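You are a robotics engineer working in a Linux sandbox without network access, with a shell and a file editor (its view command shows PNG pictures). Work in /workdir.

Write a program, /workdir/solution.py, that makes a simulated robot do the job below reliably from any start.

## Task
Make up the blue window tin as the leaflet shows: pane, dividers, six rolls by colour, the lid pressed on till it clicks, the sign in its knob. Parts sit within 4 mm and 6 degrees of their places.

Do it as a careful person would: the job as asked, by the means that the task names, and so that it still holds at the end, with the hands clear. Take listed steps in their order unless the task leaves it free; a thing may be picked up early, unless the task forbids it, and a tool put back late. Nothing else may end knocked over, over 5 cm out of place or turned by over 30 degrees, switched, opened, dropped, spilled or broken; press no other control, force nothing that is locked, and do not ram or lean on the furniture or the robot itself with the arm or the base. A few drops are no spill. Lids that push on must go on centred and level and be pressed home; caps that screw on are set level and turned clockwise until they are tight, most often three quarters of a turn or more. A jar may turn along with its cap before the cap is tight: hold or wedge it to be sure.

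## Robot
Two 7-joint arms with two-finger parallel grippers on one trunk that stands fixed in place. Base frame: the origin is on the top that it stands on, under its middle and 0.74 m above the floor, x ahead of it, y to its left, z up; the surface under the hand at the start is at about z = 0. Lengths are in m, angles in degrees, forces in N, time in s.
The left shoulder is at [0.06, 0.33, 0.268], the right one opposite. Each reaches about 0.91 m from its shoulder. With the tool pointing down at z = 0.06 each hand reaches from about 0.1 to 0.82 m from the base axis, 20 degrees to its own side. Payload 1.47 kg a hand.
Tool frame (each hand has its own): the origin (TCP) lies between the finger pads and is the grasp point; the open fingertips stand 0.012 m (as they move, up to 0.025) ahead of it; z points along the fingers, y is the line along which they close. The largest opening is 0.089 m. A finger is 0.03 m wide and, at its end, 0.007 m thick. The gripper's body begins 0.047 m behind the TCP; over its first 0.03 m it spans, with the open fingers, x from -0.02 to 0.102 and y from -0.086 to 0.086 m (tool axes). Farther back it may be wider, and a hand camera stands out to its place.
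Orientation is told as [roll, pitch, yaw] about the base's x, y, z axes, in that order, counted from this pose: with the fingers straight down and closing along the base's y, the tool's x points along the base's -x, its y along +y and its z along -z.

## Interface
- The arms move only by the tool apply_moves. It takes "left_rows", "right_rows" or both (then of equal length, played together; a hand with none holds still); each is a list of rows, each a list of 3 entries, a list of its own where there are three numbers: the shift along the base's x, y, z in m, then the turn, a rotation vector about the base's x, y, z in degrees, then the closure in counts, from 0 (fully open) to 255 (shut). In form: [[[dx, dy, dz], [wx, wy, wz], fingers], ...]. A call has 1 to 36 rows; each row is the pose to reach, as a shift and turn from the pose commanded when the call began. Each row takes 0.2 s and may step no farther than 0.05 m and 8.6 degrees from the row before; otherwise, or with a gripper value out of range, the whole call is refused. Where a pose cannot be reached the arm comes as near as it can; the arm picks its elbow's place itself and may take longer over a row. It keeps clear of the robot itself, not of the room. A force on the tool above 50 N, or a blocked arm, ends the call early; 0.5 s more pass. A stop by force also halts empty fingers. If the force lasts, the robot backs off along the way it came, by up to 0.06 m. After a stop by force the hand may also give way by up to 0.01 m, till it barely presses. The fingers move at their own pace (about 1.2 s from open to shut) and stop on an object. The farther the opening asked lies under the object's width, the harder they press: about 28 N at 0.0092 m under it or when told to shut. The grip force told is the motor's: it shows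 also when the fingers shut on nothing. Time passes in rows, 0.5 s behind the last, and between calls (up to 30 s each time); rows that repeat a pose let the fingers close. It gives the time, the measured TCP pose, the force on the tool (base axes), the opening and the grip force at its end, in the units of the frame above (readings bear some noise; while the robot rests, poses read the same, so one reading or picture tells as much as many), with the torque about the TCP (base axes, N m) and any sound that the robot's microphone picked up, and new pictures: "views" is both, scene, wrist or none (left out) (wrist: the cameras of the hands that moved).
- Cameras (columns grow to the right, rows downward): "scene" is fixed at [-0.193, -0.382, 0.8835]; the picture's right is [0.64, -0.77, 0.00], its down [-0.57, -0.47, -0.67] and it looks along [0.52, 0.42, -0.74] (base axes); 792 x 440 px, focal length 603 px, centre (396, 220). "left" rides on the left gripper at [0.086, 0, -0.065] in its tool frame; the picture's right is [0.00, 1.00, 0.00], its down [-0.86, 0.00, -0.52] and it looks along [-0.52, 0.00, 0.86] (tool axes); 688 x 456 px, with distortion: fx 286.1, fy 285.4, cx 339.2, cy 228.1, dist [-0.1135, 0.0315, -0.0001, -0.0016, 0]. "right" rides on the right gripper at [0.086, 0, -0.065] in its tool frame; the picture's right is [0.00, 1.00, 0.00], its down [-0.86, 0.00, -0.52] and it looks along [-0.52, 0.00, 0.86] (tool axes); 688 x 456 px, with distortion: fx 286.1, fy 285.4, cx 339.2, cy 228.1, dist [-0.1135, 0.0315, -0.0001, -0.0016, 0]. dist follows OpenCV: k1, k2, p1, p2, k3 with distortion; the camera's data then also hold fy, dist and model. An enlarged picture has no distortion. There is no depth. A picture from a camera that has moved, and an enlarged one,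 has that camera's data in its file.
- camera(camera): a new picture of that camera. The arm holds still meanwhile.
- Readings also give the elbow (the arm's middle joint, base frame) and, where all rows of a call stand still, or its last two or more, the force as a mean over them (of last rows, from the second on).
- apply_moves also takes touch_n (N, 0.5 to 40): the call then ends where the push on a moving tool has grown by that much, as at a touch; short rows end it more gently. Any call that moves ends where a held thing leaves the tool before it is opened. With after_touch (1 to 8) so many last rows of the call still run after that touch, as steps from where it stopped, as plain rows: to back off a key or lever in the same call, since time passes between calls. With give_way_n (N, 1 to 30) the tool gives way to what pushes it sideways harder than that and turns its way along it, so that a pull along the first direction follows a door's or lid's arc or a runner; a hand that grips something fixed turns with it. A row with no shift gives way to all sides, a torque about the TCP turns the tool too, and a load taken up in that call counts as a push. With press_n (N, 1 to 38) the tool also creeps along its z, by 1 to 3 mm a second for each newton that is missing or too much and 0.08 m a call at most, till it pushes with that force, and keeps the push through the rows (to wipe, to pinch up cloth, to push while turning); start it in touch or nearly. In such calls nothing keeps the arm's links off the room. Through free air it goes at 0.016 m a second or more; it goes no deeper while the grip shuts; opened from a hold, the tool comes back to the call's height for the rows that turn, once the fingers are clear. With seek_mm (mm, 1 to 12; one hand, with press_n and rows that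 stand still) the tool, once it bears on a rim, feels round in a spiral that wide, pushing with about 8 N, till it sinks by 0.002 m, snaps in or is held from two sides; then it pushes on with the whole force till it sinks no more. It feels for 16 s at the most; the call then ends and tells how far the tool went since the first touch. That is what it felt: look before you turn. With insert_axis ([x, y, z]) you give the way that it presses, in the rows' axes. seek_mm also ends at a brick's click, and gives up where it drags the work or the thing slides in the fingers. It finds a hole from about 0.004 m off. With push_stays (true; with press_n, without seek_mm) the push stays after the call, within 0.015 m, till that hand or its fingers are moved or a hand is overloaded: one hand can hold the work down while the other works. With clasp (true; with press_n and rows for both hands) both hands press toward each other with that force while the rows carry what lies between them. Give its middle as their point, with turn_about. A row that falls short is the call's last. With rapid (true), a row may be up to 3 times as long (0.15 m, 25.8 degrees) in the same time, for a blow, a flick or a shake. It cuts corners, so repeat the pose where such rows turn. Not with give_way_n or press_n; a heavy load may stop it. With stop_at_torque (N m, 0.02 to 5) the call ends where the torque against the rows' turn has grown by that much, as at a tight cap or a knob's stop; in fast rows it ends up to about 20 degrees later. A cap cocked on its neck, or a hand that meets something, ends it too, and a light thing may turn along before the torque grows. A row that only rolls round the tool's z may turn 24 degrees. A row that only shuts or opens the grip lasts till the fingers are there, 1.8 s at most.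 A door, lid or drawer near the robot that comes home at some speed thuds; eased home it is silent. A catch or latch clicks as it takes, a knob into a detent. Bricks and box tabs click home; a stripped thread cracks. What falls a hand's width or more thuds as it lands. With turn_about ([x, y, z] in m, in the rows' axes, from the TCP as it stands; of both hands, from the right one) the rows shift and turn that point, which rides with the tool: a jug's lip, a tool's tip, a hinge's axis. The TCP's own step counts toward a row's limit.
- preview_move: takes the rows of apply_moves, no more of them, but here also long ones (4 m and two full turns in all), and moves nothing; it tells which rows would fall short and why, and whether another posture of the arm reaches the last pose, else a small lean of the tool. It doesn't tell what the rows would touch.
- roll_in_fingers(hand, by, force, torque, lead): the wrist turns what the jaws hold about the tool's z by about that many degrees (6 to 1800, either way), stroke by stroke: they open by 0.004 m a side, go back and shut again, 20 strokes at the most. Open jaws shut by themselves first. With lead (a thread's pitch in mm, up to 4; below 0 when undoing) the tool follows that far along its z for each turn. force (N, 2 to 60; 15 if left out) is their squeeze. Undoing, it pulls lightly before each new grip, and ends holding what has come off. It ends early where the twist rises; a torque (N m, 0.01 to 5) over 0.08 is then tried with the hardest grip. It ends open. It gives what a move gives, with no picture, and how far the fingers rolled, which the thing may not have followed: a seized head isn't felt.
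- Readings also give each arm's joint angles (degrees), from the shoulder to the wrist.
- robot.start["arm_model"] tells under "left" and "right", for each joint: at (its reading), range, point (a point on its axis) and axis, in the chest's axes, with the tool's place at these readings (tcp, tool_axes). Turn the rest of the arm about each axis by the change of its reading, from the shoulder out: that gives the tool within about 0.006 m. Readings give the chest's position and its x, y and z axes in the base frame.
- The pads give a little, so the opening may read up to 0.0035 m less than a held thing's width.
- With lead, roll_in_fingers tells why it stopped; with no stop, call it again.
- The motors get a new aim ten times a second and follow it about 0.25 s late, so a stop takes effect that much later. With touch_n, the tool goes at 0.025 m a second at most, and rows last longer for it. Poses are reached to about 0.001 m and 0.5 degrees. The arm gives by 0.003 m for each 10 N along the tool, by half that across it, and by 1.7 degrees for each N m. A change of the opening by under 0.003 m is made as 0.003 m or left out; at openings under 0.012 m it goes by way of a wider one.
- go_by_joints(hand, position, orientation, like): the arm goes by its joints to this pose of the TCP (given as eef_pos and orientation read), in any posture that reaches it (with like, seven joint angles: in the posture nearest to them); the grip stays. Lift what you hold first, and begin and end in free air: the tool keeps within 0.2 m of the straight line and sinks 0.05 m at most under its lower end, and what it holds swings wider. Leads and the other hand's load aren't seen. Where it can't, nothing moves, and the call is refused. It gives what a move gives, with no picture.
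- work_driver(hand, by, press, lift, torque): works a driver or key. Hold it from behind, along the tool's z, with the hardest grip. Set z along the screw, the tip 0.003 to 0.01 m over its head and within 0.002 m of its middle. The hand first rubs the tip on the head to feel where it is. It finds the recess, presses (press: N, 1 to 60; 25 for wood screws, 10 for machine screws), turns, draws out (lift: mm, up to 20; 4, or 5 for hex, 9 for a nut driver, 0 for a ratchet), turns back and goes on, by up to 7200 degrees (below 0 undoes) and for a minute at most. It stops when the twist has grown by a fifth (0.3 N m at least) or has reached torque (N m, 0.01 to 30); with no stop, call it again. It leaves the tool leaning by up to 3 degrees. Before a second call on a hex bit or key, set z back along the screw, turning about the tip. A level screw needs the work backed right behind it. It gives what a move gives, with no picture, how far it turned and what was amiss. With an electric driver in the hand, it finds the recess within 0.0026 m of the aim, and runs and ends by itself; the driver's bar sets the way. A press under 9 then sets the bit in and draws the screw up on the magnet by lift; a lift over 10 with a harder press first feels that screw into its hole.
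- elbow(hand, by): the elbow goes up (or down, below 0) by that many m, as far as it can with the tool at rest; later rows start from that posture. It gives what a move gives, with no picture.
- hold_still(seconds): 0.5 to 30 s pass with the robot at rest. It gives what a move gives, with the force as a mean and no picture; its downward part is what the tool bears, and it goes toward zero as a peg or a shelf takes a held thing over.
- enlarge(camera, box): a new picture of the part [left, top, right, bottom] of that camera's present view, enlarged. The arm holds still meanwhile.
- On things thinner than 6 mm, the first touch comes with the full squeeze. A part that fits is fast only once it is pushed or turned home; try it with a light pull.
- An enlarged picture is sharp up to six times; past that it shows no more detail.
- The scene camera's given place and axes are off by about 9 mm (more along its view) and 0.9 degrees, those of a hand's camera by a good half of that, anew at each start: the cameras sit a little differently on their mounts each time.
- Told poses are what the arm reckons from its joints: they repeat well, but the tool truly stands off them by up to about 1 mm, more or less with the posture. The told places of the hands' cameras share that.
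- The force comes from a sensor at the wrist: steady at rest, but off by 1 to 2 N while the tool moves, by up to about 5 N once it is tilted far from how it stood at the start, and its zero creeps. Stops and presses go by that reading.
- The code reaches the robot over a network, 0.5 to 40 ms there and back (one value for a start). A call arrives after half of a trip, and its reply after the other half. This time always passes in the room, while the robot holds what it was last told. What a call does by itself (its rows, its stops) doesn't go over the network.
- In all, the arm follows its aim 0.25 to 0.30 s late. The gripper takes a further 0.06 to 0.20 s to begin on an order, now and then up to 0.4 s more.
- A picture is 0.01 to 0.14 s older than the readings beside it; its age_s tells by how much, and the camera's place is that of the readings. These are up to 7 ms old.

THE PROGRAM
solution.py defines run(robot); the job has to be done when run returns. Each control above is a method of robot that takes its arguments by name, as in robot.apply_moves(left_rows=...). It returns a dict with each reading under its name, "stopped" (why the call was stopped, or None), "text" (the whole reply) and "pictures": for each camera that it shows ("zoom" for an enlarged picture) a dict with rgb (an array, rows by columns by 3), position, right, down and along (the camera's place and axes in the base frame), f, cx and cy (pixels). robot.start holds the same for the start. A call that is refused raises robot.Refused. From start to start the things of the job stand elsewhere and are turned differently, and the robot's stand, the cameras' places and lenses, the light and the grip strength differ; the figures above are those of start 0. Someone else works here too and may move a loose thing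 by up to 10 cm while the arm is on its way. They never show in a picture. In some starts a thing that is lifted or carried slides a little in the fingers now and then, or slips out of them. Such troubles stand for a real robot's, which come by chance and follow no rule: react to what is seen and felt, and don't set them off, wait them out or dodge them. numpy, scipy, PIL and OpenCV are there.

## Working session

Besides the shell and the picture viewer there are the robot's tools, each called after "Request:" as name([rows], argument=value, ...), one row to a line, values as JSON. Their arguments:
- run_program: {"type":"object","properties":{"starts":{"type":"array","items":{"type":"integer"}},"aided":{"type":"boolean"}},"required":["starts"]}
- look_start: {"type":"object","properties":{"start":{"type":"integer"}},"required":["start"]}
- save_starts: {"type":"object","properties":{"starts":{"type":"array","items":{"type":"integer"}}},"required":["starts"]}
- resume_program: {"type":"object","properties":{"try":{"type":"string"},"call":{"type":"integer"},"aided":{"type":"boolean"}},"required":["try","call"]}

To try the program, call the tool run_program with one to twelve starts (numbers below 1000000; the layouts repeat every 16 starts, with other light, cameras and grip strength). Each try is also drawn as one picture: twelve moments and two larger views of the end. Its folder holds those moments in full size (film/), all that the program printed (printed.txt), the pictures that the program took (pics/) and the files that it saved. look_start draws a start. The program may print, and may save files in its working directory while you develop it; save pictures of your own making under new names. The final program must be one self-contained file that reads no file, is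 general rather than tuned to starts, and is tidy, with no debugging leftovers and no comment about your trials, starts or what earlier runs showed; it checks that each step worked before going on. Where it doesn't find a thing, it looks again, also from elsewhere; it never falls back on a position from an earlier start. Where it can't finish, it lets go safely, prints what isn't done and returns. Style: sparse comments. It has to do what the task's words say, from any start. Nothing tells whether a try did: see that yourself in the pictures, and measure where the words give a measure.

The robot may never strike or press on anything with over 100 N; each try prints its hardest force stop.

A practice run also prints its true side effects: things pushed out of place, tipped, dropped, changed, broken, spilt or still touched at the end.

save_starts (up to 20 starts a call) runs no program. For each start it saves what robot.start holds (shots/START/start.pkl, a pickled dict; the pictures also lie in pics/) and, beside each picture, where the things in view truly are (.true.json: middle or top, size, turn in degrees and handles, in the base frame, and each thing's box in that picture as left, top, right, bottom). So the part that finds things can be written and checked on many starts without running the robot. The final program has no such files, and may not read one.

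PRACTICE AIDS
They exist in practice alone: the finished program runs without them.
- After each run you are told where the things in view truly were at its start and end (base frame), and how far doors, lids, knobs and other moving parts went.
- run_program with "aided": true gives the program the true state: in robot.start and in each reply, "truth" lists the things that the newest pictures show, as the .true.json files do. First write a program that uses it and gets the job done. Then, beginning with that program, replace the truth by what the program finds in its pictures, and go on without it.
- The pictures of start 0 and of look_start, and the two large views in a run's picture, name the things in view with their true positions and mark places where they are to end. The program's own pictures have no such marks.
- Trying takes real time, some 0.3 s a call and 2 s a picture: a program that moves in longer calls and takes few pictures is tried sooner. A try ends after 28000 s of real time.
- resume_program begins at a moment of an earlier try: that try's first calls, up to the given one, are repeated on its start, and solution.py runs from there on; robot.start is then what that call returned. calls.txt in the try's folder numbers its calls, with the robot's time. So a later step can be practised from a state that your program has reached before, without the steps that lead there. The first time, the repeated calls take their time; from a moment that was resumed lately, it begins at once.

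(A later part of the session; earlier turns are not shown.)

```bash
cd /workdir && cat p1_vision.py
```

```text
"""Makes up the blue window tin: pane, dividers, six rolls, lid and sign."""
from itertools import product

import cv2
import numpy as np
from scipy.spatial.transform import Rotation

UP = np.array([0.0, 0.0, 1.0])
MM = 0.001


def frame(x=0.0, y=0.0, z=0.0, roll=0.0, pitch=0.0, yaw=0.0):
    pose = np.eye(4)
    pose[:3, :3] = Rotation.from_euler("xyz", [roll, pitch, yaw], degrees=True).as_matrix()
    pose[:3, 3] = x, y, z
    return pose


def apply(pose, points):
    return np.asarray(points) @ pose[:3, :3].T + pose[:3, 3]


def unit(v):
    return v / (np.linalg.norm(v, axis=-1, keepdims=True) + 1e-12)


def heading(pose):
    return np.degrees(np.arctan2(pose[1, 0], pose[0, 0]))


def apart(a, b):
    return np.linalg.norm(a[:2, 3] - b[:2, 3])


inverse = np.linalg.inv
DOWN = frame(pitch=180)

# Weights of log red, green and blue that are higher on a thing than beside it.
BLUE = (-1.0, 0.0, 1.0)
WARM = (1.0, 0.0, -1.0)
BRIGHT = (0.33, 0.33, 0.33)
DARK = (-0.33, -0.33, -0.33)
TAN = (0.8, 0.2, -0.5)
YELLOW = (0.5, 0.5, -1.0)
GLASS = (-3.0, 1.7, 1.5)
PINK = (0.6, -1.0, 0.4)
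GREEN = (-0.5, 1.0, -0.5)


class Boxes:
    """A thing made of boxes, each (x0, x1, y0, y1, z0, z1) in mm."""

    def __init__(self, boxes, tint, step=7, bevel=0.0):
        self.tint, self.bevel = tint, bevel * MM
        boxes = np.array(boxes, float).reshape(-1, 3, 2) * MM
        self.low, self.high = boxes.min(2), boxes.max(2)
        samples, axes = [], np.eye(3)
        for low, high in zip(self.low, self.high):
            for k, s, t in product(range(3), (-1, 1), (-1, 1)):
                if high[k] > low[k]:
                    a, b = s * axes[k - 1], t * axes[k - 2]
                    count = max(3, round((high[k] - low[k]) / (step * MM)))
                    for u in np.arange(1, count + 1) / (count + 1):
                        point = low + (high - low) * ((a + b > 0) + u * axes[k])
                        samples.append((point, axes[k], a, b))
        self.samples = np.array(samples).transpose(1, 0, 2)

    def outline(self, eye):
        """Points of the silhouette, with its direction and the way out of it."""
        points, along, a, b = self.samples
        sight = eye - points
        out = unit(np.cross(along, sight))
        out *= np.sign((out * (a + b)).sum(1))[:, None]
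        ray = (points + 0.5 * MM * out - eye)[:, None] + 1e-12
        t = np.stack([(self.low - eye) / ray, (self.high - eye) / ray])
        backed = (t.min(0).max(2) <= t.max(0).min(2)).any(1)
        keep = ((a * sight).sum(1) * (b * sight).sum(1) < 0) & ~backed
        points = points - self.bevel * np.minimum((out * a).sum(1), (out * b).sum(1))[:, None] * out
        return points[keep], along[keep], out[keep]

    def distance(self, points):
        d = np.maximum(self.low - points[:, None], points[:, None] - self.high)
        return (np.linalg.norm(np.maximum(d, 0), axis=2) + np.minimum(d.max(2), 0)).min(1)


class Roll:
    """A cracker roll about its middle, with the hole end toward +z."""
    radius, half = 0.025, 0.049

    def __init__(self, tint=None, hole=False):
        self.tint, self.hole = tint, hole

    def outline(self, eye):
        angle = np.arange(40) * np.pi / 20
        ring = np.stack([np.cos(angle), np.sin(angle), 0 * angle], 1)
        facing = ring @ eye > self.radius
        parts = []
        for side in (-1, 1):
            on_end = side * eye[2] > self.half
            rim = ring[facing | on_end]
            parts.append((0.0245 * rim + side * self.half * UP, np.cross(UP, rim), rim))
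            band = ring[ring @ eye > 0.5 * np.linalg.norm(eye[:2]) + self.radius]
            if not self.tint:
                parts.append((self.radius * band + side * 0.011 * UP, np.cross(UP, band), band))
            if on_end and self.hole:
                parts.append((0.0085 * ring[::2] + side * self.half * UP, np.cross(UP, ring[::2]), ring[::2]))
            if np.linalg.norm(eye[:2]) > 2 * self.radius:
                a = np.arctan2(eye[1], eye[0]) + side * np.arccos(self.radius / np.linalg.norm(eye[:2]))
                out = np.tile([np.cos(a), np.sin(a), 0], (14, 1))
                parts.append((0.0245 * out + np.linspace(-0.044, 0.044, 14)[:, None] * UP, 0 * out + UP, out))
        points, along, out = map(np.concatenate, zip(*parts))
        if self.tint:
            ray = points + MM * out - eye
            t = -(ray[:, :2] @ eye[:2]) / (ray[:, :2] ** 2).sum(1)
            probe = eye + np.r_[t[None], 1 + np.linspace(-0.1, 0.1, 21)[:, None] + 0 * t][..., None] * ray
        return points, along, out

    def distance(self, points):
        d = np.stack([np.hypot(points[:, 0], points[:, 1]) - self.radius, abs(points[:, 2]) - self.half], 1)
        return np.linalg.norm(np.maximum(d, 0), axis=1) + np.minimum(d.max(1), 0)


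def face(length, width, z, tint, step=7):
    return Boxes([(-length / 2, length / 2, -width / 2, width / 2, z, z)], tint, step)


def mirrored(*boxes):
    return [(side * x0, side * x1, *rest) for x0, x1, *rest in boxes for side in (-1, 1)]


TIN = Boxes([(-111.5, 111.5, -76.5, 76.5, 0, 20), (-111.5, 111.5, 73.5, 76.5, 0, 90), (-114.7, 114.7, 76.5, 79.7, 74.5, 78)]
            + mirrored((108.5, 111.5, -76.5, 76.5, 0, 90), (111.5, 114.7, -76.5, 76.5, 74.5, 78),
                       (77.3, 111.5, -76.5, -73.5, 0, 90), (78, 92, -73.5, -65.7, 0, 86)), BLUE, bevel=0.9)
LID = Boxes([(-115, 115, -80, 80, 0, 32)], BLUE, bevel=0.9)
KNOB = Boxes([(-22.5, 22.5, -12.2, 12.2, 32, 59)], WARM, step=3, bevel=0.7)


def fingertips(width):
    return 0.025 - 0.013 * (width / 0.089) ** 2.3


def finger(width, side):
    """Points on the hull of one finger and its links, in the tool frame."""
    tip = fingertips(width)
    levels = ((tip, 0.015, 0.007), (tip - 0.01, 0.015, 0.013), (-0.02, 0.016, 0.018), (-0.047, 0.02, 0.042), (-0.077, 0.02, 0.045))
    return np.array([(x, side * (width / 2 + y), z) for z, half, thick in levels for x in (-half, 0, half) for y in (0, thick)])


class View:
    """One picture. The mount is its camera's error (m, degrees), shared with the hand that refines it."""

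    def __init__(self, picture, mount, tool, width):
        self.picture, self.mount, self.cache = picture, mount, {}
        self.told = np.eye(4)
        self.told[:3, :3] = Rotation.from_matrix(np.array([picture[k] for k in ("right", "down", "along")]).T).as_matrix()
        self.told[:3, 3] = picture["position"]
        self.log = np.log(picture["rgb"].astype(np.float32) + 15)
        self.free = np.ones(self.log.shape[:2], np.uint8)
        for side in (-1, 1):
            hull = finger(width, side)
            hull = apply(tool, hull[hull[:, 2] > -0.05])
            hull = cv2.convexHull(self.project(hull).clip(-5000, 5000).astype(np.int32))
            cv2.fillConvexPoly(self.free, hull, 0)
        self.free[[0, 1, -2, -1]] = self.free[:, [0, 1, -2, -1]] = 0

    def camera(self, change=0):
        return self.told @ frame(*(self.mount + change))

    def project(self, points, change=0):
        p = self.picture
        v = apply(inverse(self.camera(change)), points)
        depth = np.maximum(v[..., 2], 0.5 * np.hypot(v[..., 0], v[..., 1]) + 1e-6)
        x, y = v[..., 0] / depth, v[..., 1] / depth
        k1, k2, p1, p2, k3 = p.get("dist", np.zeros(5))
        r = x * x + y * y
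        x, y = x * k + 2 * p1 * x * y + p2 * (r + 2 * x * x), y * k + p1 * (r + 2 * y * y) + 2 * p2 * x * y
        return np.stack([p["cx"] + p["f"] * x, p["cy"] + p.get("fy", p["f"]) * y], -1).astype(np.float32) - 0.5

    def sees(self, uv):
        return sample(self.free, uv, cv2.INTER_NEAREST, cv2.BORDER_CONSTANT) > 0

    def edges(self, tint, blur):
        key = tint, round(float(blur) * 2) / 2
        if key not in self.cache:
            self.cache[key] = edge_field(self.log, tint, max(key[1], 0.8))
        return self.cache[key]

    def outline(self, shape, pose):
        """The shape's visible outline: its points, their pixels and the normals in the picture."""
        points, along, out = shape.outline((inverse(pose) @ self.camera())[:3, 3])
        uv, ahead, outside = self.project(apply(pose, [points, points + MM * along, points + MM * out]))
        normal = unit(ahead - uv)[:, ::-1] * np.float32([1, -1])
        normal *= np.sign((normal * (outside - uv)).sum(1))[:, None]
        seen = self.sees(uv)
        return points[seen], uv[seen], normal[seen]

    def flow(self, points, pose, with_mount=False):
        """How the pixels shift with the pose's six values (and with the mount's)."""
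        steps = np.diag([MM, MM, MM, 0.3, 0.3, 0.3])
        moved = [self.project(apply(pose @ frame(*s), points)) for s in steps]
        if with_mount:
            moved += [self.project(apply(pose, points), s) for s in steps]
        size = np.resize(steps.sum(0), len(moved))
        return (np.array(moved) - self.project(apply(pose, points))) / size[:, None, None]


def sample(image, uv, mode=cv2.INTER_LINEAR, border=cv2.BORDER_REPLICATE):
    if not uv.size:
        return np.zeros(uv.shape[:-1] + image.shape[2:], image.dtype)
    grid = uv.astype(np.float32).reshape(-1, uv.shape[-2], 2)
    return cv2.remap(image, grid, None, mode, borderMode=border).reshape(uv.shape[:-1] + image.shape[2:])


def edge_field(log, tint, blur, knee=0.12):
    """Edge vectors of length below one: downhill in the tint, or at doubled angles if there is none."""
    weights = np.float32([tint] if tint else [BRIGHT, BLUE, PINK])
    smooth = cv2.GaussianBlur(log @ weights.T, (0, 0), blur).reshape(*log.shape[:2], -1)
    dy, dx = np.gradient(smooth, axis=(0, 1))
    g = -(dx + 1j * dy) * np.float32(2.5 * np.hypot(blur, 1))
    g = g[..., 0] / (abs(g[..., 0]) + 2 * knee) if tint else (g * g).sum(2) / ((abs(g) ** 2).sum(2) + knee ** 2)
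    return np.dstack([g.real, g.imag]).astype(np.float32)


def directions(normal, tint):
    x, y = normal.T
    return normal if tint else np.stack([x * x - y * y, 2 * x * y], 1)


def search(views, shape, pose, spread, rounds=4, tries=1500):
    """The pose within the spread (m, degrees) whose outline lies best on edges."""
    spread, random = np.array(spread, float), np.random.default_rng(0)
    for _ in range(rounds):
        steps = random.uniform(-1, 1, (tries, 6)) * spread
        steps[0], score = 0, np.zeros(tries)
        for view in views:
            points, uv, normal = view.outline(shape, pose)
            if len(points):
                shift = np.tensordot(steps, view.flow(points, pose), 1)
                field = view.edges(shape.tint, min(np.abs(shift[:50]).mean() / 4, 3))
                found = sample(field, uv + shift, cv2.INTER_NEAREST, cv2.BORDER_CONSTANT)
                score += found.reshape(tries, -1) @ directions(normal, shape.tint).ravel()
        pose = pose @ frame(*steps[score.argmax()])
        spread = spread * 0.45
    return pose


def match(view, shape, pose, window):
    """For each point of the outline: the offset of the edge nearby, in pixels, and its strength."""
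    points, uv, normal = view.outline(shape, pose)
    offsets = np.arange(-window - 1, window + 1.1, 0.5)
    line = uv[:, None] + offsets[:, None] * normal[:, None]
    profile = (sample(view.edges(shape.tint, 1), line) * directions(normal, shape.tint)[:, None]).sum(2) * view.sees(line)
    peak = (profile[:, 1:-1] > profile[:, :-2]) & (profile[:, 1:-1] >= profile[:, 2:])
    best = (peak * profile[:, 1:-1] * np.exp(-0.5 * (offsets[1:-1] / window) ** 2)).argmax(1)
    rows = np.arange(len(points))
    a, b, c = (profile[rows, best + k] for k in range(3))
    offset = offsets[best + 1] + 0.25 * (a - c) / np.minimum(a - 2 * b + c, -1e-6) * peak[rows, best]
    return points, normal, offset, np.maximum(b, 0) * peak[rows, best]


def refine(views, shape, pose, spread, windows=(4, 3, 2, 2), mount=None):
    """Least squares on the outline's edges; given the views' mount, that is refined as well."""
    scale = np.array(spread, float) if mount is None else np.r_[spread, [5 * MM] * 3, [0.6] * 3]
    for window in windows:
        slopes, offsets, strengths = [], [], []
        for view in views:
            points, normal, offset, strength = match(view, shape, pose, window)
            slopes.append((view.flow(points, pose, mount is not None) * normal).sum(2).T * scale)
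            offsets.append(offset)
            strengths.append(strength)
        slope, offset, strength = map(np.concatenate, (slopes, offsets, strengths))
        prior = np.zeros(len(scale)) if mount is None else np.r_[np.zeros(6), mount / scale[6:]]
        step = np.zeros(len(scale))
        for width in np.geomspace(window, window / 3, 5):
            weighted = slope.T * strength ** 2 / (1 + ((offset - slope @ step) / width) ** 2) ** 2
            step = np.linalg.solve(weighted @ slope + 2 * np.eye(len(scale)), weighted @ offset - 2 * prior)
        pose = pose @ frame(*(step * scale)[:6])
        if mount is not None:
            mount += (step * scale)[6:]
    return pose


def support(views, shape, pose, window=2):
    """The share of the visible outline that lies on edges."""
    hits = []
    for view in views:
        _, _, offset, strength = match(view, shape, pose, window)
        hits += list(np.clip(strength / 0.4, 0, 1) * (abs(offset) < 0.75 * window))
    return sum(hits) / max(len(hits), 20)


def fit(views, shape, pose, spread):
    pose = refine(views, shape, search(views, shape, pose, spread), spread)
    return pose, support(views, shape, pose)


CELL = 0.003
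GRID = np.stack(np.meshgrid(np.arange(0.03, 0.78, CELL), np.arange(-0.75, 0.75, CELL)), -1)


def sweep(views, shape, turns, count, blur=1.5, spacing=0.04):
    """Likely places of a level outline anywhere on the table, best first."""
    points, _, out = shape.outline(10 * UP + MM)
    plane = np.dstack([GRID, np.full(GRID.shape[:2], points[0, 2])])
    field, seen = 0, 0
    for view in views:
        uv = view.project(plane)
        free = cv2.erode(view.sees(uv).astype(np.float32), np.ones((5, 5)))[..., None]
        field += edge_field(sample(cv2.blur(view.log, (2, 2)), uv), shape.tint, blur) * free
        seen += free
    field /= np.maximum(seen, min(2, len(views)))
    reach = int(np.linalg.norm(points[:, :2], axis=1).max() / CELL) + 2
    scores = []
    for turn in turns:
        kernel = np.zeros((2 * reach + 1, 2 * reach + 1, 2), np.float32)
        columns, rows = (np.round(apply(frame(yaw=turn), points)[:, :2] / CELL).astype(int) + reach).T
        np.add.at(kernel, (rows, columns), directions(unit(apply(frame(yaw=turn), out)[:, :2]), shape.tint) / len(points))
        scores.append(sum(cv2.filter2D(field[..., k], -1, kernel[..., k], borderType=cv2.BORDER_CONSTANT) for k in (0, 1)))
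    best, score, found = np.argmax(scores, 0), np.max(scores, 0), []
    for _ in range(count):
        at = np.unravel_index(score.argmax(), score.shape)
        found.append((frame(*GRID[at], yaw=turns[best[at]]), score[at]))
        score[np.linalg.norm(GRID - GRID[at], axis=2) < spacing] = -1
    return found
```

```bash
cd /workdir && cat proto3.py
```

```text
import numpy as np, pickle, cv2
from scipy.spatial.transform import Rotation as Rot
R0=np.diag([-1.,1,-1]); UP=np.array([0,0,1.])
def ori(r,p,y): return Rot.from_euler('xyz',[r,p,y],degrees=True).as_matrix()@R0
def rz(a): return Rot.from_euler('z',a,degrees=True).as_matrix()
def counts(w): return float(np.clip(255*(1-w/0.089),0,255))
class Kin:
    def __init__(s,robot,side):
        m=robot.start['arm_model'][side]; c=np.array(robot.start['chest position'])
        s.q0=np.radians(m['at']); s.pt=np.array(m['point'])+c; s.ax=np.array(m['axis']); s.ax/=np.linalg.norm(s.ax,axis=1)[:,None]
        s.tcp=np.array(m['tcp'])+c; s.Rt=np.array(m['tool_axes']).T; s.lim=np.radians(m['range'])
    def fk(s,q):
        R=np.eye(3); t=np.zeros(3); pts=[]; axs=[]
        for i in range(7):
            pts.append(R@s.pt[i]+t); axs.append(R@s.ax[i])
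            Ri=Rot.from_rotvec(s.ax[i]*(q[i]-s.q0[i])).as_matrix()
            t=t+R@(s.pt[i]-Ri@s.pt[i]); R=R@Ri
        return R@s.tcp+t,R@s.Rt,np.array(pts),np.array(axs)
    def ik(s,p,R,q):
        q=q.copy(); free=[0,1,3,4,5,6]
        for _ in range(60):
            P,Q,pts,axs=s.fk(q); e=np.r_[p-P,Rot.from_matrix(R@Q.T).as_rotvec()*0.3]
            if np.linalg.norm(e)<1e-5: break
            J=np.c_[np.cross(axs,P-pts),axs*0.3].T[:,free]
            d=np.linalg.solve(J.T@J+1e-5*np.eye(6),J.T@e); q[free]+=d*min(1,0.4/abs(d).max())
        return q
class Arm:
    def __init__(s,robot,side):
        s.robot,s.side,s.g=robot,side,0; s.up(robot.start); s.c=(s.p,s.R); s.K=Kin(robot,side); s.sg=1 if side=='right' else -1
    def up(s,r,tag=None):
        k=s.side; s.r=r; s.p=np.array(r[k+'_eef_pos']); s.R=ori(*r[k+'_orientation']); s.w=r[k+'_width']; s.F=np.array(r[k+'_wrist_force'])
        if tag:
            extra=[l for l in r['text'].split('\n') if not l.startswith(('left','right','chest','clock'))]
            print(' ',k[0],tag,'t',r['clock'],s.p,r[k+'_orientation'],'w',s.w,r[k+'_gripper_force'],'F',s.F,r[k+'_torque'],extra or '')
        return r
    def az(s,p): return np.degrees(np.arctan2(p[1]+0.33*s.sg,p[0]-0.06))
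    def best(s,p,yaws): return min(yaws,key=lambda y:abs(180-(y-s.az(p))%360))
    def travel(s,p,R,j3=0):
        e=Rot.from_matrix(R@R0).as_euler('xyz',degrees=True); az=s.az(p)
        q=s.K.ik(np.array(p),R,np.radians([s.sg*az-j3,-20,j3,130,0,75,s.sg*(180-(e[2]-az)%360)]))
        try: r=s.up(s.robot.go_by_joints(hand=s.side,position=list(map(float,p)),orientation=e.tolist(),like=np.degrees(q).tolist()),'travel'); s.c=(np.array(p,float),R); return r
        except s.robot.Refused as x: print('  REFUSED',s.side,p,e,np.degrees(q).round(),x); s.move(p,R)
    def move(s,p,R=None,step=0.03,tag='move',**kw):
        R=s.c[1] if R is None else R
        d=np.array(p)-s.c[0]; w=Rot.from_matrix(R@s.c[1].T).as_rotvec(degrees=True)
        n=int(min(36,max(1,np.ceil(np.linalg.norm(d)/step),np.ceil(np.linalg.norm(w)/8))))
        rows=[[(d*(i+1)/n).tolist(),(w*(i+1)/n).tolist(),s.g] for i in range(n)]
        r=s.up(s.robot.apply_moves(**{s.side+'_rows':rows},**kw),tag); e=s.p-p
        s.c=(s.p,R) if r['stopped'] or np.linalg.norm(e)>0.002 else (np.array(p,float),R)
        print('    err',tag,(e*1000).round(1),Rot.from_matrix(s.R@R.T).as_rotvec(degrees=True).round(1),r['stopped'] or '')
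        return r
    def settle(s,p,R):
        for i in range(3):
            s.move(p,R,tag=None)
            e=s.p-p; a=Rot.from_matrix(s.R@R.T).as_rotvec(degrees=True); print('    settle',(e*1000).round(1),a.round(2))
            if np.linalg.norm(e)<0.0004 and abs(a).max()<0.2: break
    def grip(s,w):
        s.g=counts(w); return s.up(s.robot.apply_moves(**{s.side+'_rows':[[[0,0,0],[0,0,0],s.g]]*3}),'grip %g'%w)
import pickle, numpy as np
class Spy:
    """Counts calls and records each picture's camera data, hand poses and truth."""
    def __init__(s,robot):
        s._r,s.n,s.log,s.start,s.Refused,s.last,s.tag=robot,0,[],robot.start,robot.Refused,robot.start,''
    def __getattr__(s,name):
        f=getattr(s._r,name)
        def call(**kw):
            s.n+=1; r=f(**kw)
            if 'left_eef_pos' in r: s.last=r
            for k,p in r.get('pictures',{}).items():
                s.log.append(dict({a:b for a,b in p.items() if a!='rgb'},file='%03d_%s.png'%(s.n,k),side=kw.get('camera',k),tag=s.tag,truth=r.get('truth'),
                  state={a:b for a,b in s.last.items() if a.startswith(('left','right'))}))
            return r
        return call
    def save(s): pickle.dump(s.log,open('meta.pkl','wb'))
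CAM=np.array([0.086,0,-0.065]); AX=np.array([-0.518,0,0.8554])
def run(robot):
    robot=Spy(robot)
    try: job(robot)
    finally: robot.save()
def job(robot):
    L=Arm(robot,'left'); Rr=Arm(robot,'right'); known={}
    def note(ts):
        for n in set(t['name'] for t in ts):
            new=[t for t in ts if t['name']==n]; old=known.get(n,[])
            known[n]=new+[o for o in old if all(np.linalg.norm(np.subtract(o['centre'],t['centre']))>0.15 for t in new)][:max(0,len(old)-len(new))]
    note(robot.start['truth'])
    def pic(a,tag,P=None,z=1):
        robot.tag=tag
        if P is None: r=robot.camera(camera=a.side)
        else:
            v=a.R.T@(np.array(P)-a.p)-CAM; x,y=v[1]/(v@AX),(v@[-0.8554,0,-0.518])/(v@AX); k=1-0.1135*(x*x+y*y)+0.0315*(x*x+y*y)**2
            w,h=344/z,228/z; u=min(max(339+286*x*k,w),688-w); v=min(max(228+286*y*k,h),456-h)
            r=robot.enlarge(camera=a.side,box=[int(u-w),int(v-h),int(u+w),int(v+h)])
        note(r.get('truth',[])); return r.get('truth',[])
    def near(ts,name,p):
        ts=[t for t in ts if t['name']==name]
        return min(ts,key=lambda t:np.linalg.norm(np.array(t['centre'])-p)) if ts else None
    def held(a,name,tag,z=1,at=0.03):
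        t=near(pic(a,tag+' '+name,None if z==1 else a.p+a.R[:,2]*at,z),name,a.p)
        if t: print('  HELD',tag,name,(a.R.T@(np.array(t['centre'])-a.p)*1000).round(0),t['yaw'],t['tilt'],t['centre'],t['foot_top_z'])
        return t
    def tin():
        t=known['blue window tin'][0]; Rz=rz(t['yaw']); return np.array(t['centre'])*[1,1,0]-Rz@[0,0.0015,0],Rz,t['yaw']
    def lookat(a,P,d,y):
        R=ori(0,0,y); a.travel(np.array(P)-R@AX*d-R@CAM,R)
    def park(a): a.travel([0.27,float(np.clip(tin()[0][1]-0.4*a.sg,-0.45,0.55)) if 'blue window tin' in known else -0.35*a.sg,0.4],ori(0,0,180))
    def plate(name,c,at,turn,off,foot):
      for k in range(3):
        t=near(known[name],name,c); c=np.array(t['centre']); print('==',name,t['centre'],t['yaw'],t['tilt']); h=t['size'][2]
        if t['tilt']>10: return
        y=L.best(c,[t['yaw'],t['yaw']+180]); g=c+rz(y)@[off,0,0]+UP*(h/2+0.005)
        L.travel(g+UP*0.12,ori(0,0,y)); t=near(pic(L,'over '+name,c,2),name,c) or t
        if np.linalg.norm(t['centre']-c)>0.003: print('  MOVED',t); continue
        L.grip(0.022); L.move(g+UP*0.035,ori(0,0,y),tag=None); t=near(pic(L,'pre '+name),name,c) or t
        if np.linalg.norm(t['centre']-c)>0.003: print('  MOVED late',t); L.move(g*[1,1,0]+UP*0.23); continue
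        L.move(g,ori(0,0,y),touch_n=5); L.grip(0); robot.tag='gripped '+name
        L.move(g*[1,1,0]+UP*0.23,tag='lift'); held(L,name,'lifted')
        if L.w<0.001 or L.p[2]<0.2: print('  DROPPED',L.p); L.move(g*[1,1,0]+UP*0.23); pic(L,'dropped'); continue
        tc,Rz,ty=tin(); y=L.best(tc,[ty+turn,ty+turn+180]); g=tc+Rz@at+rz(y)@[off,0,0]+UP*(foot+h+0.005)
        L.travel(g*[1,1,0]+UP*0.24,ori(0,0,y))
        top=0.11 if foot<0.05 else foot+0.035
        L.move(g+UP*(top-foot),ori(0,0,y)); t=held(L,name,'hover'); pic(L,'hoverzoom '+name,L.p+L.R@[0.052,0,0.02],1.9)
        if L.w<0.001: print('  DROPPED'); L.move(g*[1,1,0]+UP*0.26); c=np.array(t['centre']) if t else c; continue
        L.move(g-UP*0.003,ori(0,0,y),step=0.006,touch_n=6,tag='insert'); print('  short by',L.p[2]-g[2])
        L.grip(0.016); L.move(L.p*[1,1,0]+UP*0.24,tag=None); print('  PLACED',near(pic(L,'placed '+name),name,g)); return
    for a,vs in ((Rr,[(0.42,-0.34,90),(0.47,-0.27,180),(0.42,-0.24,270)]),(L,[(0.34,0.16,90),(0.42,0.22,180),(0.34,0.36,260)])):
        if a is Rr: L.travel([0.27,0.5,0.4],ori(0,0,180))
        for x,y,yaw in vs: a.travel([x,y,0.36],ori(0,0,yaw)); pic(a,'survey')
        tc,Rz,ty=tin(); az=a.az(tc)
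        for dy,d in ((305,0.3),(220,0.36),(140,0.26),(60,0.33)): lookat(a,tc+UP*0.06,d,az+dy); pic(a,'tin',tc+UP*0.06,1.7)
        park(a)
    C=lambda n:[np.array(t['centre']) for t in known[n]]
    shorts=C('short divider'); rolls={c:C(c+' cracker roll') for c in ('white','pink','green')}
    plate('window pane',C('window pane')[0],[0,-0.0709,0],0,0,0.004)
    plate('long divider',C('long divider')[0],[0,0.0041,0],0,0,0.004)
    for c,x in zip(shorts,(-0.036,0.036)): plate('short divider',c,[x,0.0041,0],90,-0.021,0.004)
    park(L)
    def roll(name,c,cell):
      for k in range(4):
        t=near(known[name],name,c); c=np.array(t['centre']); print('==',name,t['centre'],t['yaw'],t['tilt']); a=Rr
        lying=t['tilt']>45
        y=a.best(c,[t['yaw']+90,t['yaw']+270]) if lying else 135; g=c+UP*(0.003 if lying else 0.05)
        a.travel(g*[1,1,0]+UP*0.22,ori(0,0,y)); t=near(pic(a,'over '+name,c,2),name,c) or t
        if np.linalg.norm(t['centre']-c)>0.003: print('  MOVED',t); continue
        a.grip(0.06 if lying else 0.066); a.move(g+UP*(0.06 if lying else 0.035),ori(0,0,y),tag=None); t=near(pic(a,'pre '+name),name,c) or t
        if np.linalg.norm(t['centre']-c)>0.003: print('  MOVED late',t); a.move(g*[1,1,0]+UP*0.23); continue
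        a.move(g,touch_n=8); a.grip(0.04)
        a.move(g*[1,1,0]+UP*0.23,tag='lift'); t2=held(a,name,'lifted')
        if a.w<0.043 or a.p[2]<0.2: print('  DROPPED',a.p); a.move(g*[1,1,0]+UP*0.23); pic(a,'dropped'); continue
        if lying:
            H=np.array([0.35,0,0.3]); u=np.array([0,1,1])/2**.5
            R=ori(0,-45,90) if int(c[0]*1000)%2 else ori(0,45,270); print('  offering',R[:,0].round(1))
            a.travel(H-R[:,2]*0.003,R); held(a,name,'offer')
            if a.w<0.043: print('  DROPPED'); park(a); continue
            a=L; a.grip(0.07); a.travel(H+u*0.15,ori(0,-45,270)); pic(a,'offer '+name,H+u*0.03,2.5)
            a.move(H+u*0.075); a.move(H+u*0.05,touch_n=5); a.grip(0.04); Rr.grip(0.07); Rr.move(Rr.p-R[:,2]*0.08); park(Rr); held(a,name,'taken')
        tc,Rz,ty=tin(); y=a.best(tc,[ty,ty+180]); g=tc+Rz@[*cell,0.004+0.099]
        a.travel(g*[1,1,0]+UP*0.24,ori(0,0,y)); t=held(a,name,'hover')
        if a.w<0.043: print('  DROPPED'); c=np.array(t['centre']) if t else c; (a is L) and park(L); continue
        a.move(g+UP*0.11,ori(0,0,y),tag=None); a.move(g-UP*0.003,ori(0,0,y),step=0.006,touch_n=4,tag='insert'); print('  short by',a.p[2]-g[2])
        a.grip(0.055); a.move(a.p*[1,1,0]+UP*0.24,tag=None); t=near(pic(a,'placed '+name),name,g); tc,Rz,ty=tin()
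        if t: print('  PLACED',(Rz.T@(t['centre']-tc)*1000).round(0),t['tilt'],tc,ty)
        if a is L: park(L)
        return
    for col,x in (('white',-0.072),('pink',0),('green',0.072)):
        for c,yy in zip(rolls[col],(0.039,-0.031)): roll(col+' cracker roll',c,(x,yy))
    name='blue tin lid'
    for k in range(3):
        t=known[name][0]; print('== lid',t); c=np.array(t['centre']); y=Rr.best(c,[t['yaw'],t['yaw']+180])
        Rr.travel(c+UP*0.18,ori(0,0,y)); t=near(pic(Rr,'over lid'),name,c) or t
        if np.linalg.norm(t['centre']-c)>0.003: print('  MOVED',t); continue
        g=c+UP*0.029
        Rr.grip(0.045); Rr.move(g+UP*0.04,ori(0,0,y)); pic(Rr,'pre lid'); Rr.move(g,touch_n=5); Rr.grip(0); Rr.move(g*[1,1,0]+UP*0.2,tag='lift'); held(Rr,name,'lifted')
        if Rr.w<0.01: print('  DROPPED'); continue
        c,Rz,ty=tin(); y=Rr.best(c,[ty,ty+180]); g=c+UP*0.137
        Rr.travel(g*[1,1,0]+UP*0.2,ori(0,0,y)); held(Rr,name,'hover')
        if Rr.w<0.01: print('  DROPPED'); continue
        Rr.move(g+UP*0.035,ori(0,0,y)); Rr.move(g-UP*0.01,ori(0,0,y),step=0.003,touch_n=4,tag='lid')
        for f in (25,38):
            Rr.up(robot.apply_moves(right_rows=[[[0,0,0],[0,0,0],Rr.g]]*8,press_n=f),'press %d'%f)
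        Rr.c=(Rr.p,Rr.c[1]); Rr.grip(0.045); Rr.move(Rr.p*[1,1,0]+UP*0.25,tag=None); print('  PLACED',near(pic(Rr,'placed lid'),name,g)); break
    park(Rr)
    plate('yellow sign',C('yellow sign')[0],[0,0,0],0,0,0.1235)
    park(L)
```

```bash
cd /workdir && cat off.py data.py t8.py t5.py mont.py; ls runs
```

```text
import data,pickle,os,re,time
from main import *
np.set_printoptions(suppress=True,linewidth=200,precision=2)
class Run:
    def __init__(s,name):
        s.name=name; s.m=data.load(name); f=f'runs/{name}/mount.pkl'
        s.mount=pickle.load(open(f,'rb')) if os.path.exists(f) else {k:np.zeros(6) for k in ('left','right')}
    def views(s,tag,side=None):
        out=[]
        for e in s.m:
            if re.search(tag,e['tag']) and side in (None,e['side']) and e['side']!='scene':
                k=e['side']; st=e['state']; v=View(dict(e,rgb=data.rgb(e)),s.mount[k],frame(*st[k+'_eef_pos'],*st[k+'_orientation'])@DOWN,st[k+'_width']); v.e=e; out.append(v)
        return out
def truths(views,name):
    out=[]
    for v in views:
        for t in v.e['truth'] or []:
            if name in t['name'] and all(np.linalg.norm(np.subtract(t['centre'],o['centre']))>0.02 for o in out): out.append(t)
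    return out
def tin_truth(views):
    t=truths(views,'window tin')[0]; return frame(*t['centre'][:2],0,yaw=t['yaw'])@frame(y=-0.0015)
def diff(a,b):
    d=inverse(a)@b; return np.r_[d[:3,3]*1000,Rotation.from_matrix(d[:3,:3]).as_rotvec(degrees=True)]
def draw(view,items,k=1):
    im=cv2.resize(view.picture['rgb'],None,fx=k,fy=k,interpolation=cv2.INTER_CUBIC)
    for shape,pose,*col in items:
        for u in view.outline(shape,pose)[1]: cv2.circle(im,tuple(int(round(a)) for a in (u+.5)*k-.5),1,col[0] if col else (255,0,0),-1)
    return im
def sheet(ims,cols,path,sc=1):
    h=max(i.shape[0] for i in ims); w=max(i.shape[1] for i in ims); S=np.zeros((h*-(-len(ims)//cols),w*cols,3),np.uint8)
    for n,i in enumerate(ims): S[n//cols*h:n//cols*h+i.shape[0],n%cols*w:n%cols*w+i.shape[1]]=i if i.ndim==3 else i[...,None]
    cv2.imwrite(path,cv2.resize(S,None,fx=sc,fy=sc,interpolation=cv2.INTER_AREA)[...,::-1])
import pickle,glob,os,numpy as np
from PIL import Image
def load(run):
    m=pickle.load(open(f'runs/{run}/meta.pkl','rb')); fs=[f for f in sorted(glob.glob(f'runs/{run}/pics/*.png'),key=lambda f:int(os.path.basename(f).split('_')[0])) if not os.path.basename(f).startswith('000')]
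    assert len(fs)==len(m),(len(fs),len(m))
    for e,f in zip(m,fs): e['path']=f
    return m
def rgb(e): return np.array(Image.open(e['path']).convert('RGB'))
RUNS=['010_start12','011_start104','011_start106','011_start111','011_start112']
if __name__=='__main__':
    import sys,re
    print(' '.join(e['path'] for r in sys.argv[2:] for e in load(r) if re.search(sys.argv[1],e['tag'])))
from off import *
def tp(t): return frame(*t['centre'][:2],0,yaw=t['yaw'])
def rep(tag,c,T,sym=180):
    print('  ',tag,' '.join('%s%.2f(%d,%d)'%('*' if apart(p,T)<.02 else '',s,apart(p,T)*1000,(heading(p)-heading(T)+sym/2)%sym-sym/2) for p,s in c))
for n in data.RUNS:
    r=Run(n); print(n); cal={k:v.copy() for k,v in r.mount.items()}
    vs=r.views('survey'); t0=time.time()
    for k in cal: r.mount[k][:]=0
    rep('tin',sweep(vs,face(223,153,90,BLUE),range(0,180,4),4,2),tin_truth(vs))
    for k in cal: r.mount[k][:]=cal[k]
    rep('lid',sweep(vs,face(230,160,38,BLUE),range(0,180,4),4),tp(truths(vs,'lid')[0]))
    rep('knob',sweep(vs,face(45,24,60,WARM,3),range(0,180,15),4),tp(truths(vs,'lid')[0]))
    rep('board',sweep(vs,face(250,250,8,DARK),range(0,90,3),4),tp(truths(vs,'slotted')[0]),90)
    rails=Boxes([(-115,115,y-2.5,y+2.5,22,22) for y in range(-100,101,50)],DARK)
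    rep('rails',sweep(vs,rails,range(0,180,2),4,0.8,.03),tp(truths(vs,'slotted')[0]))
    t=truths(vs,'leaflet')[0]; T=tp(t)@frame(y=-.0965)
    rep('leaf',sweep(vs,Boxes([(-210,210,0,25,0,0)],BRIGHT),range(0,360,3),4),T,360)
    print(time.time()-t0)
from off import *
ims=[]
for n in data.RUNS:
    r=Run(n)
    for k in ('left','right'):
        r.mount[k][:]=0; vs=r.views('^tin$',k); T=tin_truth(vs); t0=time.time()
        p=search(vs,TIN,T@frame(.004,-.004,yaw=2),[.01,.01,0,0,0,4])
        p=refine(vs,TIN,p,[.01,.01,0,0,0,4],(16,12,8,5,3,2,2),r.mount[k])
        print(n,k,r.mount[k]*([1000]*3+[1]*3),diff(T,p)[[0,1,5]],[round(float(support([v],TIN,p)),2) for v in vs],round(time.time()-t0,1))
        print('    per view',*[diff(p,refine([v],TIN,p,[.002,.002,.002,0,0,1]))[[0,1,2,5]] for v in vs])
        if n==data.RUNS[1]: ims+=[draw(v,[(TIN,p)]) for v in vs]
    pickle.dump(r.mount,open(f'runs/{n}/mount.pkl','wb'))
sheet(ims[:6],3,'v/a.png')
import sys
from PIL import Image
# usage: mont.py out cols scale rot files...
out,cols,sc,rot=sys.argv[1],int(sys.argv[2]),float(sys.argv[3]),int(sys.argv[4]); fs=sys.argv[5:]
ims=[Image.open(f).convert('RGB').rotate(rot) for f in fs]
w=int(max(i.width for i in ims)*sc);h=int(max(i.height for i in ims)*sc)
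W=Image.new('RGB',(w*cols,h*((len(ims)+cols-1)//cols)))
for k,i in enumerate(ims): W.paste(i.resize((int(i.width*sc),int(i.height*sc)),Image.LANCZOS),((k%cols)*w,(k//cols)*h))
W.save(out)
002_start1
003_start1
004_start1
005_start1
006_start0
007_start9
008_start0
009_start2
010_start0
010_start12
010_start7
011_start104
011_start106
011_start111
011_start112
```

View /workdir/start0/pics/000_scene.png

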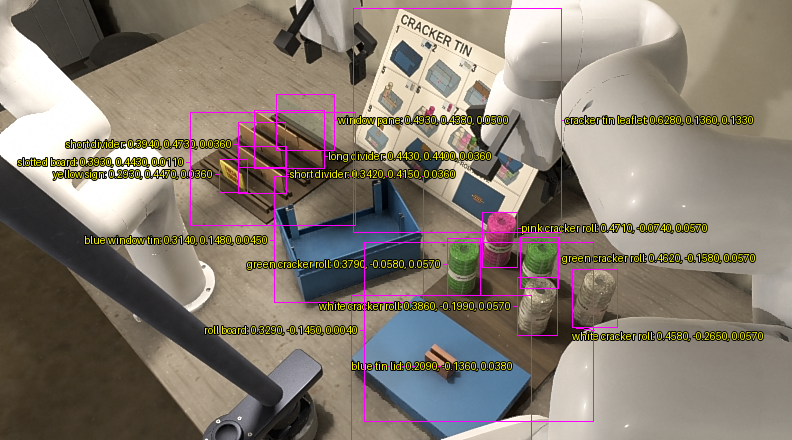

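```bash
cd /workdir && python3 mont.py v/a.png 3 0.9 0 $(python3 data.py survey 011_start104) && python3 mont.py v/b.png 3 0.9 0 $(python3 data.py survey 011_start111) && cat shots/4/pics/*scene.true.json | head -c 1500
```

```text
{"time_s": 0.0, "things": [{"name": "blue window tin", "centre": [0.212, -0.036, 0.045], "size": [0.229, 0.156, 0.09], "yaw": -12.0, "tilt": 0, "foot_top_z": [0.0, 0.09], "box": [349, 203, 430, 311]}, {"name": "window pane", "centre": [0.399, 0.305, 0.05], "size": [0.17, 0.003, 0.084], "yaw": -88.0, "tilt": 0, "foot_top_z": [0.008, 0.092], "box": [211, 185, 289, 207]}, {"name": "long divider", "centre": [0.349, 0.303, 0.036], "size": [0.214, 0.003, 0.056], "yaw": -88.0, "tilt": 0, "foot_top_z": [0.008, 0.064], "box": [204, 206, 298, 225]}, {"name": "short divider", "centre": [0.251, 0.269, 0.036], "size": [0.136, 0.003, 0.056], "yaw": -88.0, "tilt": 0, "foot_top_z": [0.008, 0.064], "box": [228, 243, 294, 258]}, {"name": "short divider", "centre": [0.298, 0.331, 0.036], "size": [0.136, 0.003, 0.056], "yaw": -88.0, "tilt": 0, "foot_top_z": [0.008, 0.064], "box": [204, 227, 270, 242]}, {"name": "yellow sign", "centre": [0.199, 0.296, 0.036], "size": [0.07, 0.003, 0.055], "yaw": -88.0, "tilt": 0, "foot_top_z": [0.008, 0.063], "box": [228, 267, 266, 278]}, {"name": "white cracker roll", "centre": [0.402, -0.305, 0.057], "size": [0.05, 0.05, 0.098], "yaw": -71.0, "tilt": 0, "foot_top_z": [0.008, 0.106], "box": [474, 161, 502, 197]}, {"name": "white cracker roll", "centre": [0.53, -0.477, 0.025], "size": [0.05, 0.05, 0.098], "yaw": 10.0, "tilt": 90, "foot_top_z": [-0.005, 0.054], "box": [513, 135, 552, 156]}, {"name": "pink cracker roll", "centre": [0.415, -0.389, 0.057], "size": [0
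```

View /workdir/v/a.png

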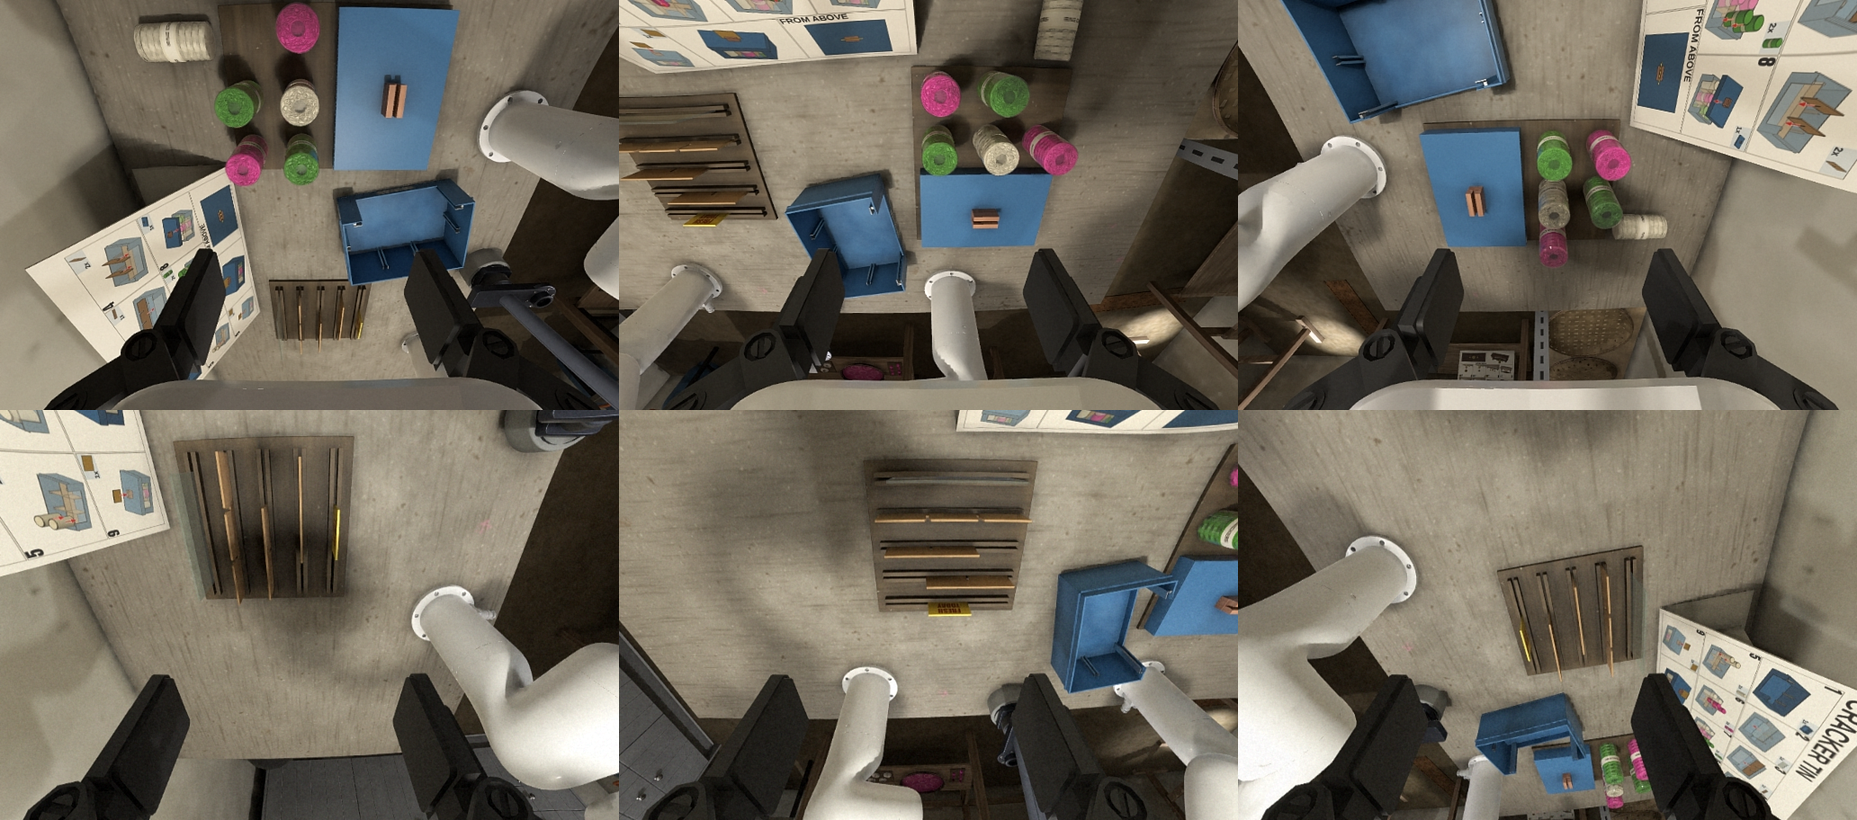

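View /workdir/v/b.png

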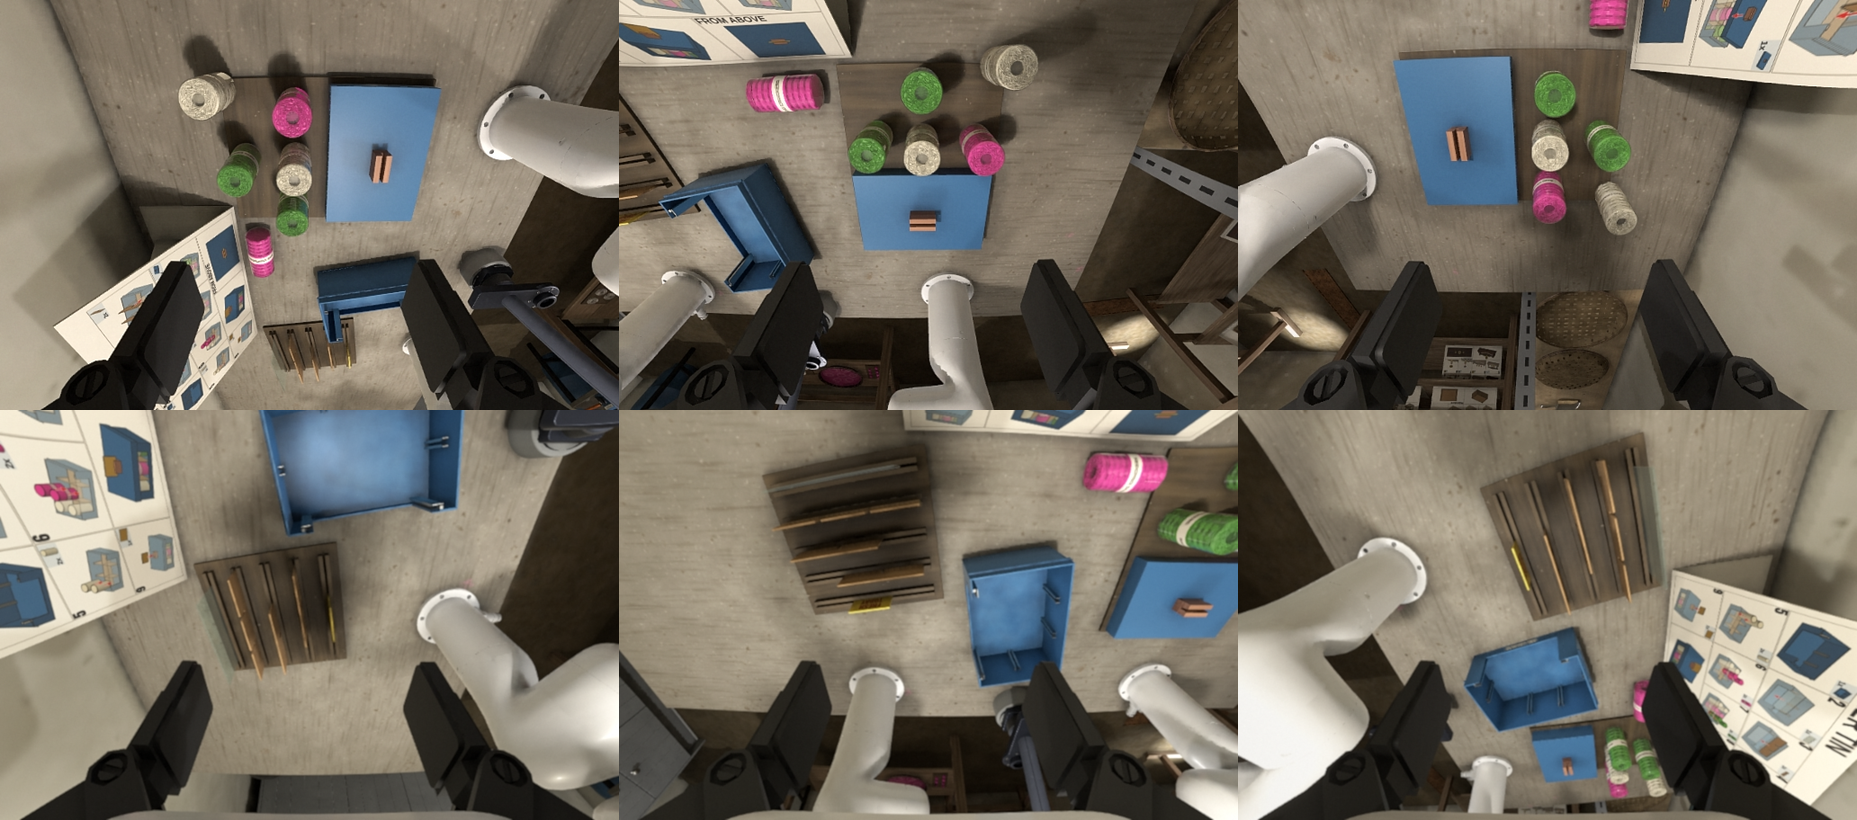

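```bash
cd /workdir && python3 mont.py v/a.png 4 0.7 0 $(python3 data.py '^over .*roll' 011_start104 011_start112 | cut -d' ' -f1-12) && python3 mont.py v/b.png 4 0.7 0 $(python3 data.py '^offer' 011_start104 011_start112 011_start111 010_start12| cut -d' ' -f1-12)
```

```text
(no output)
```

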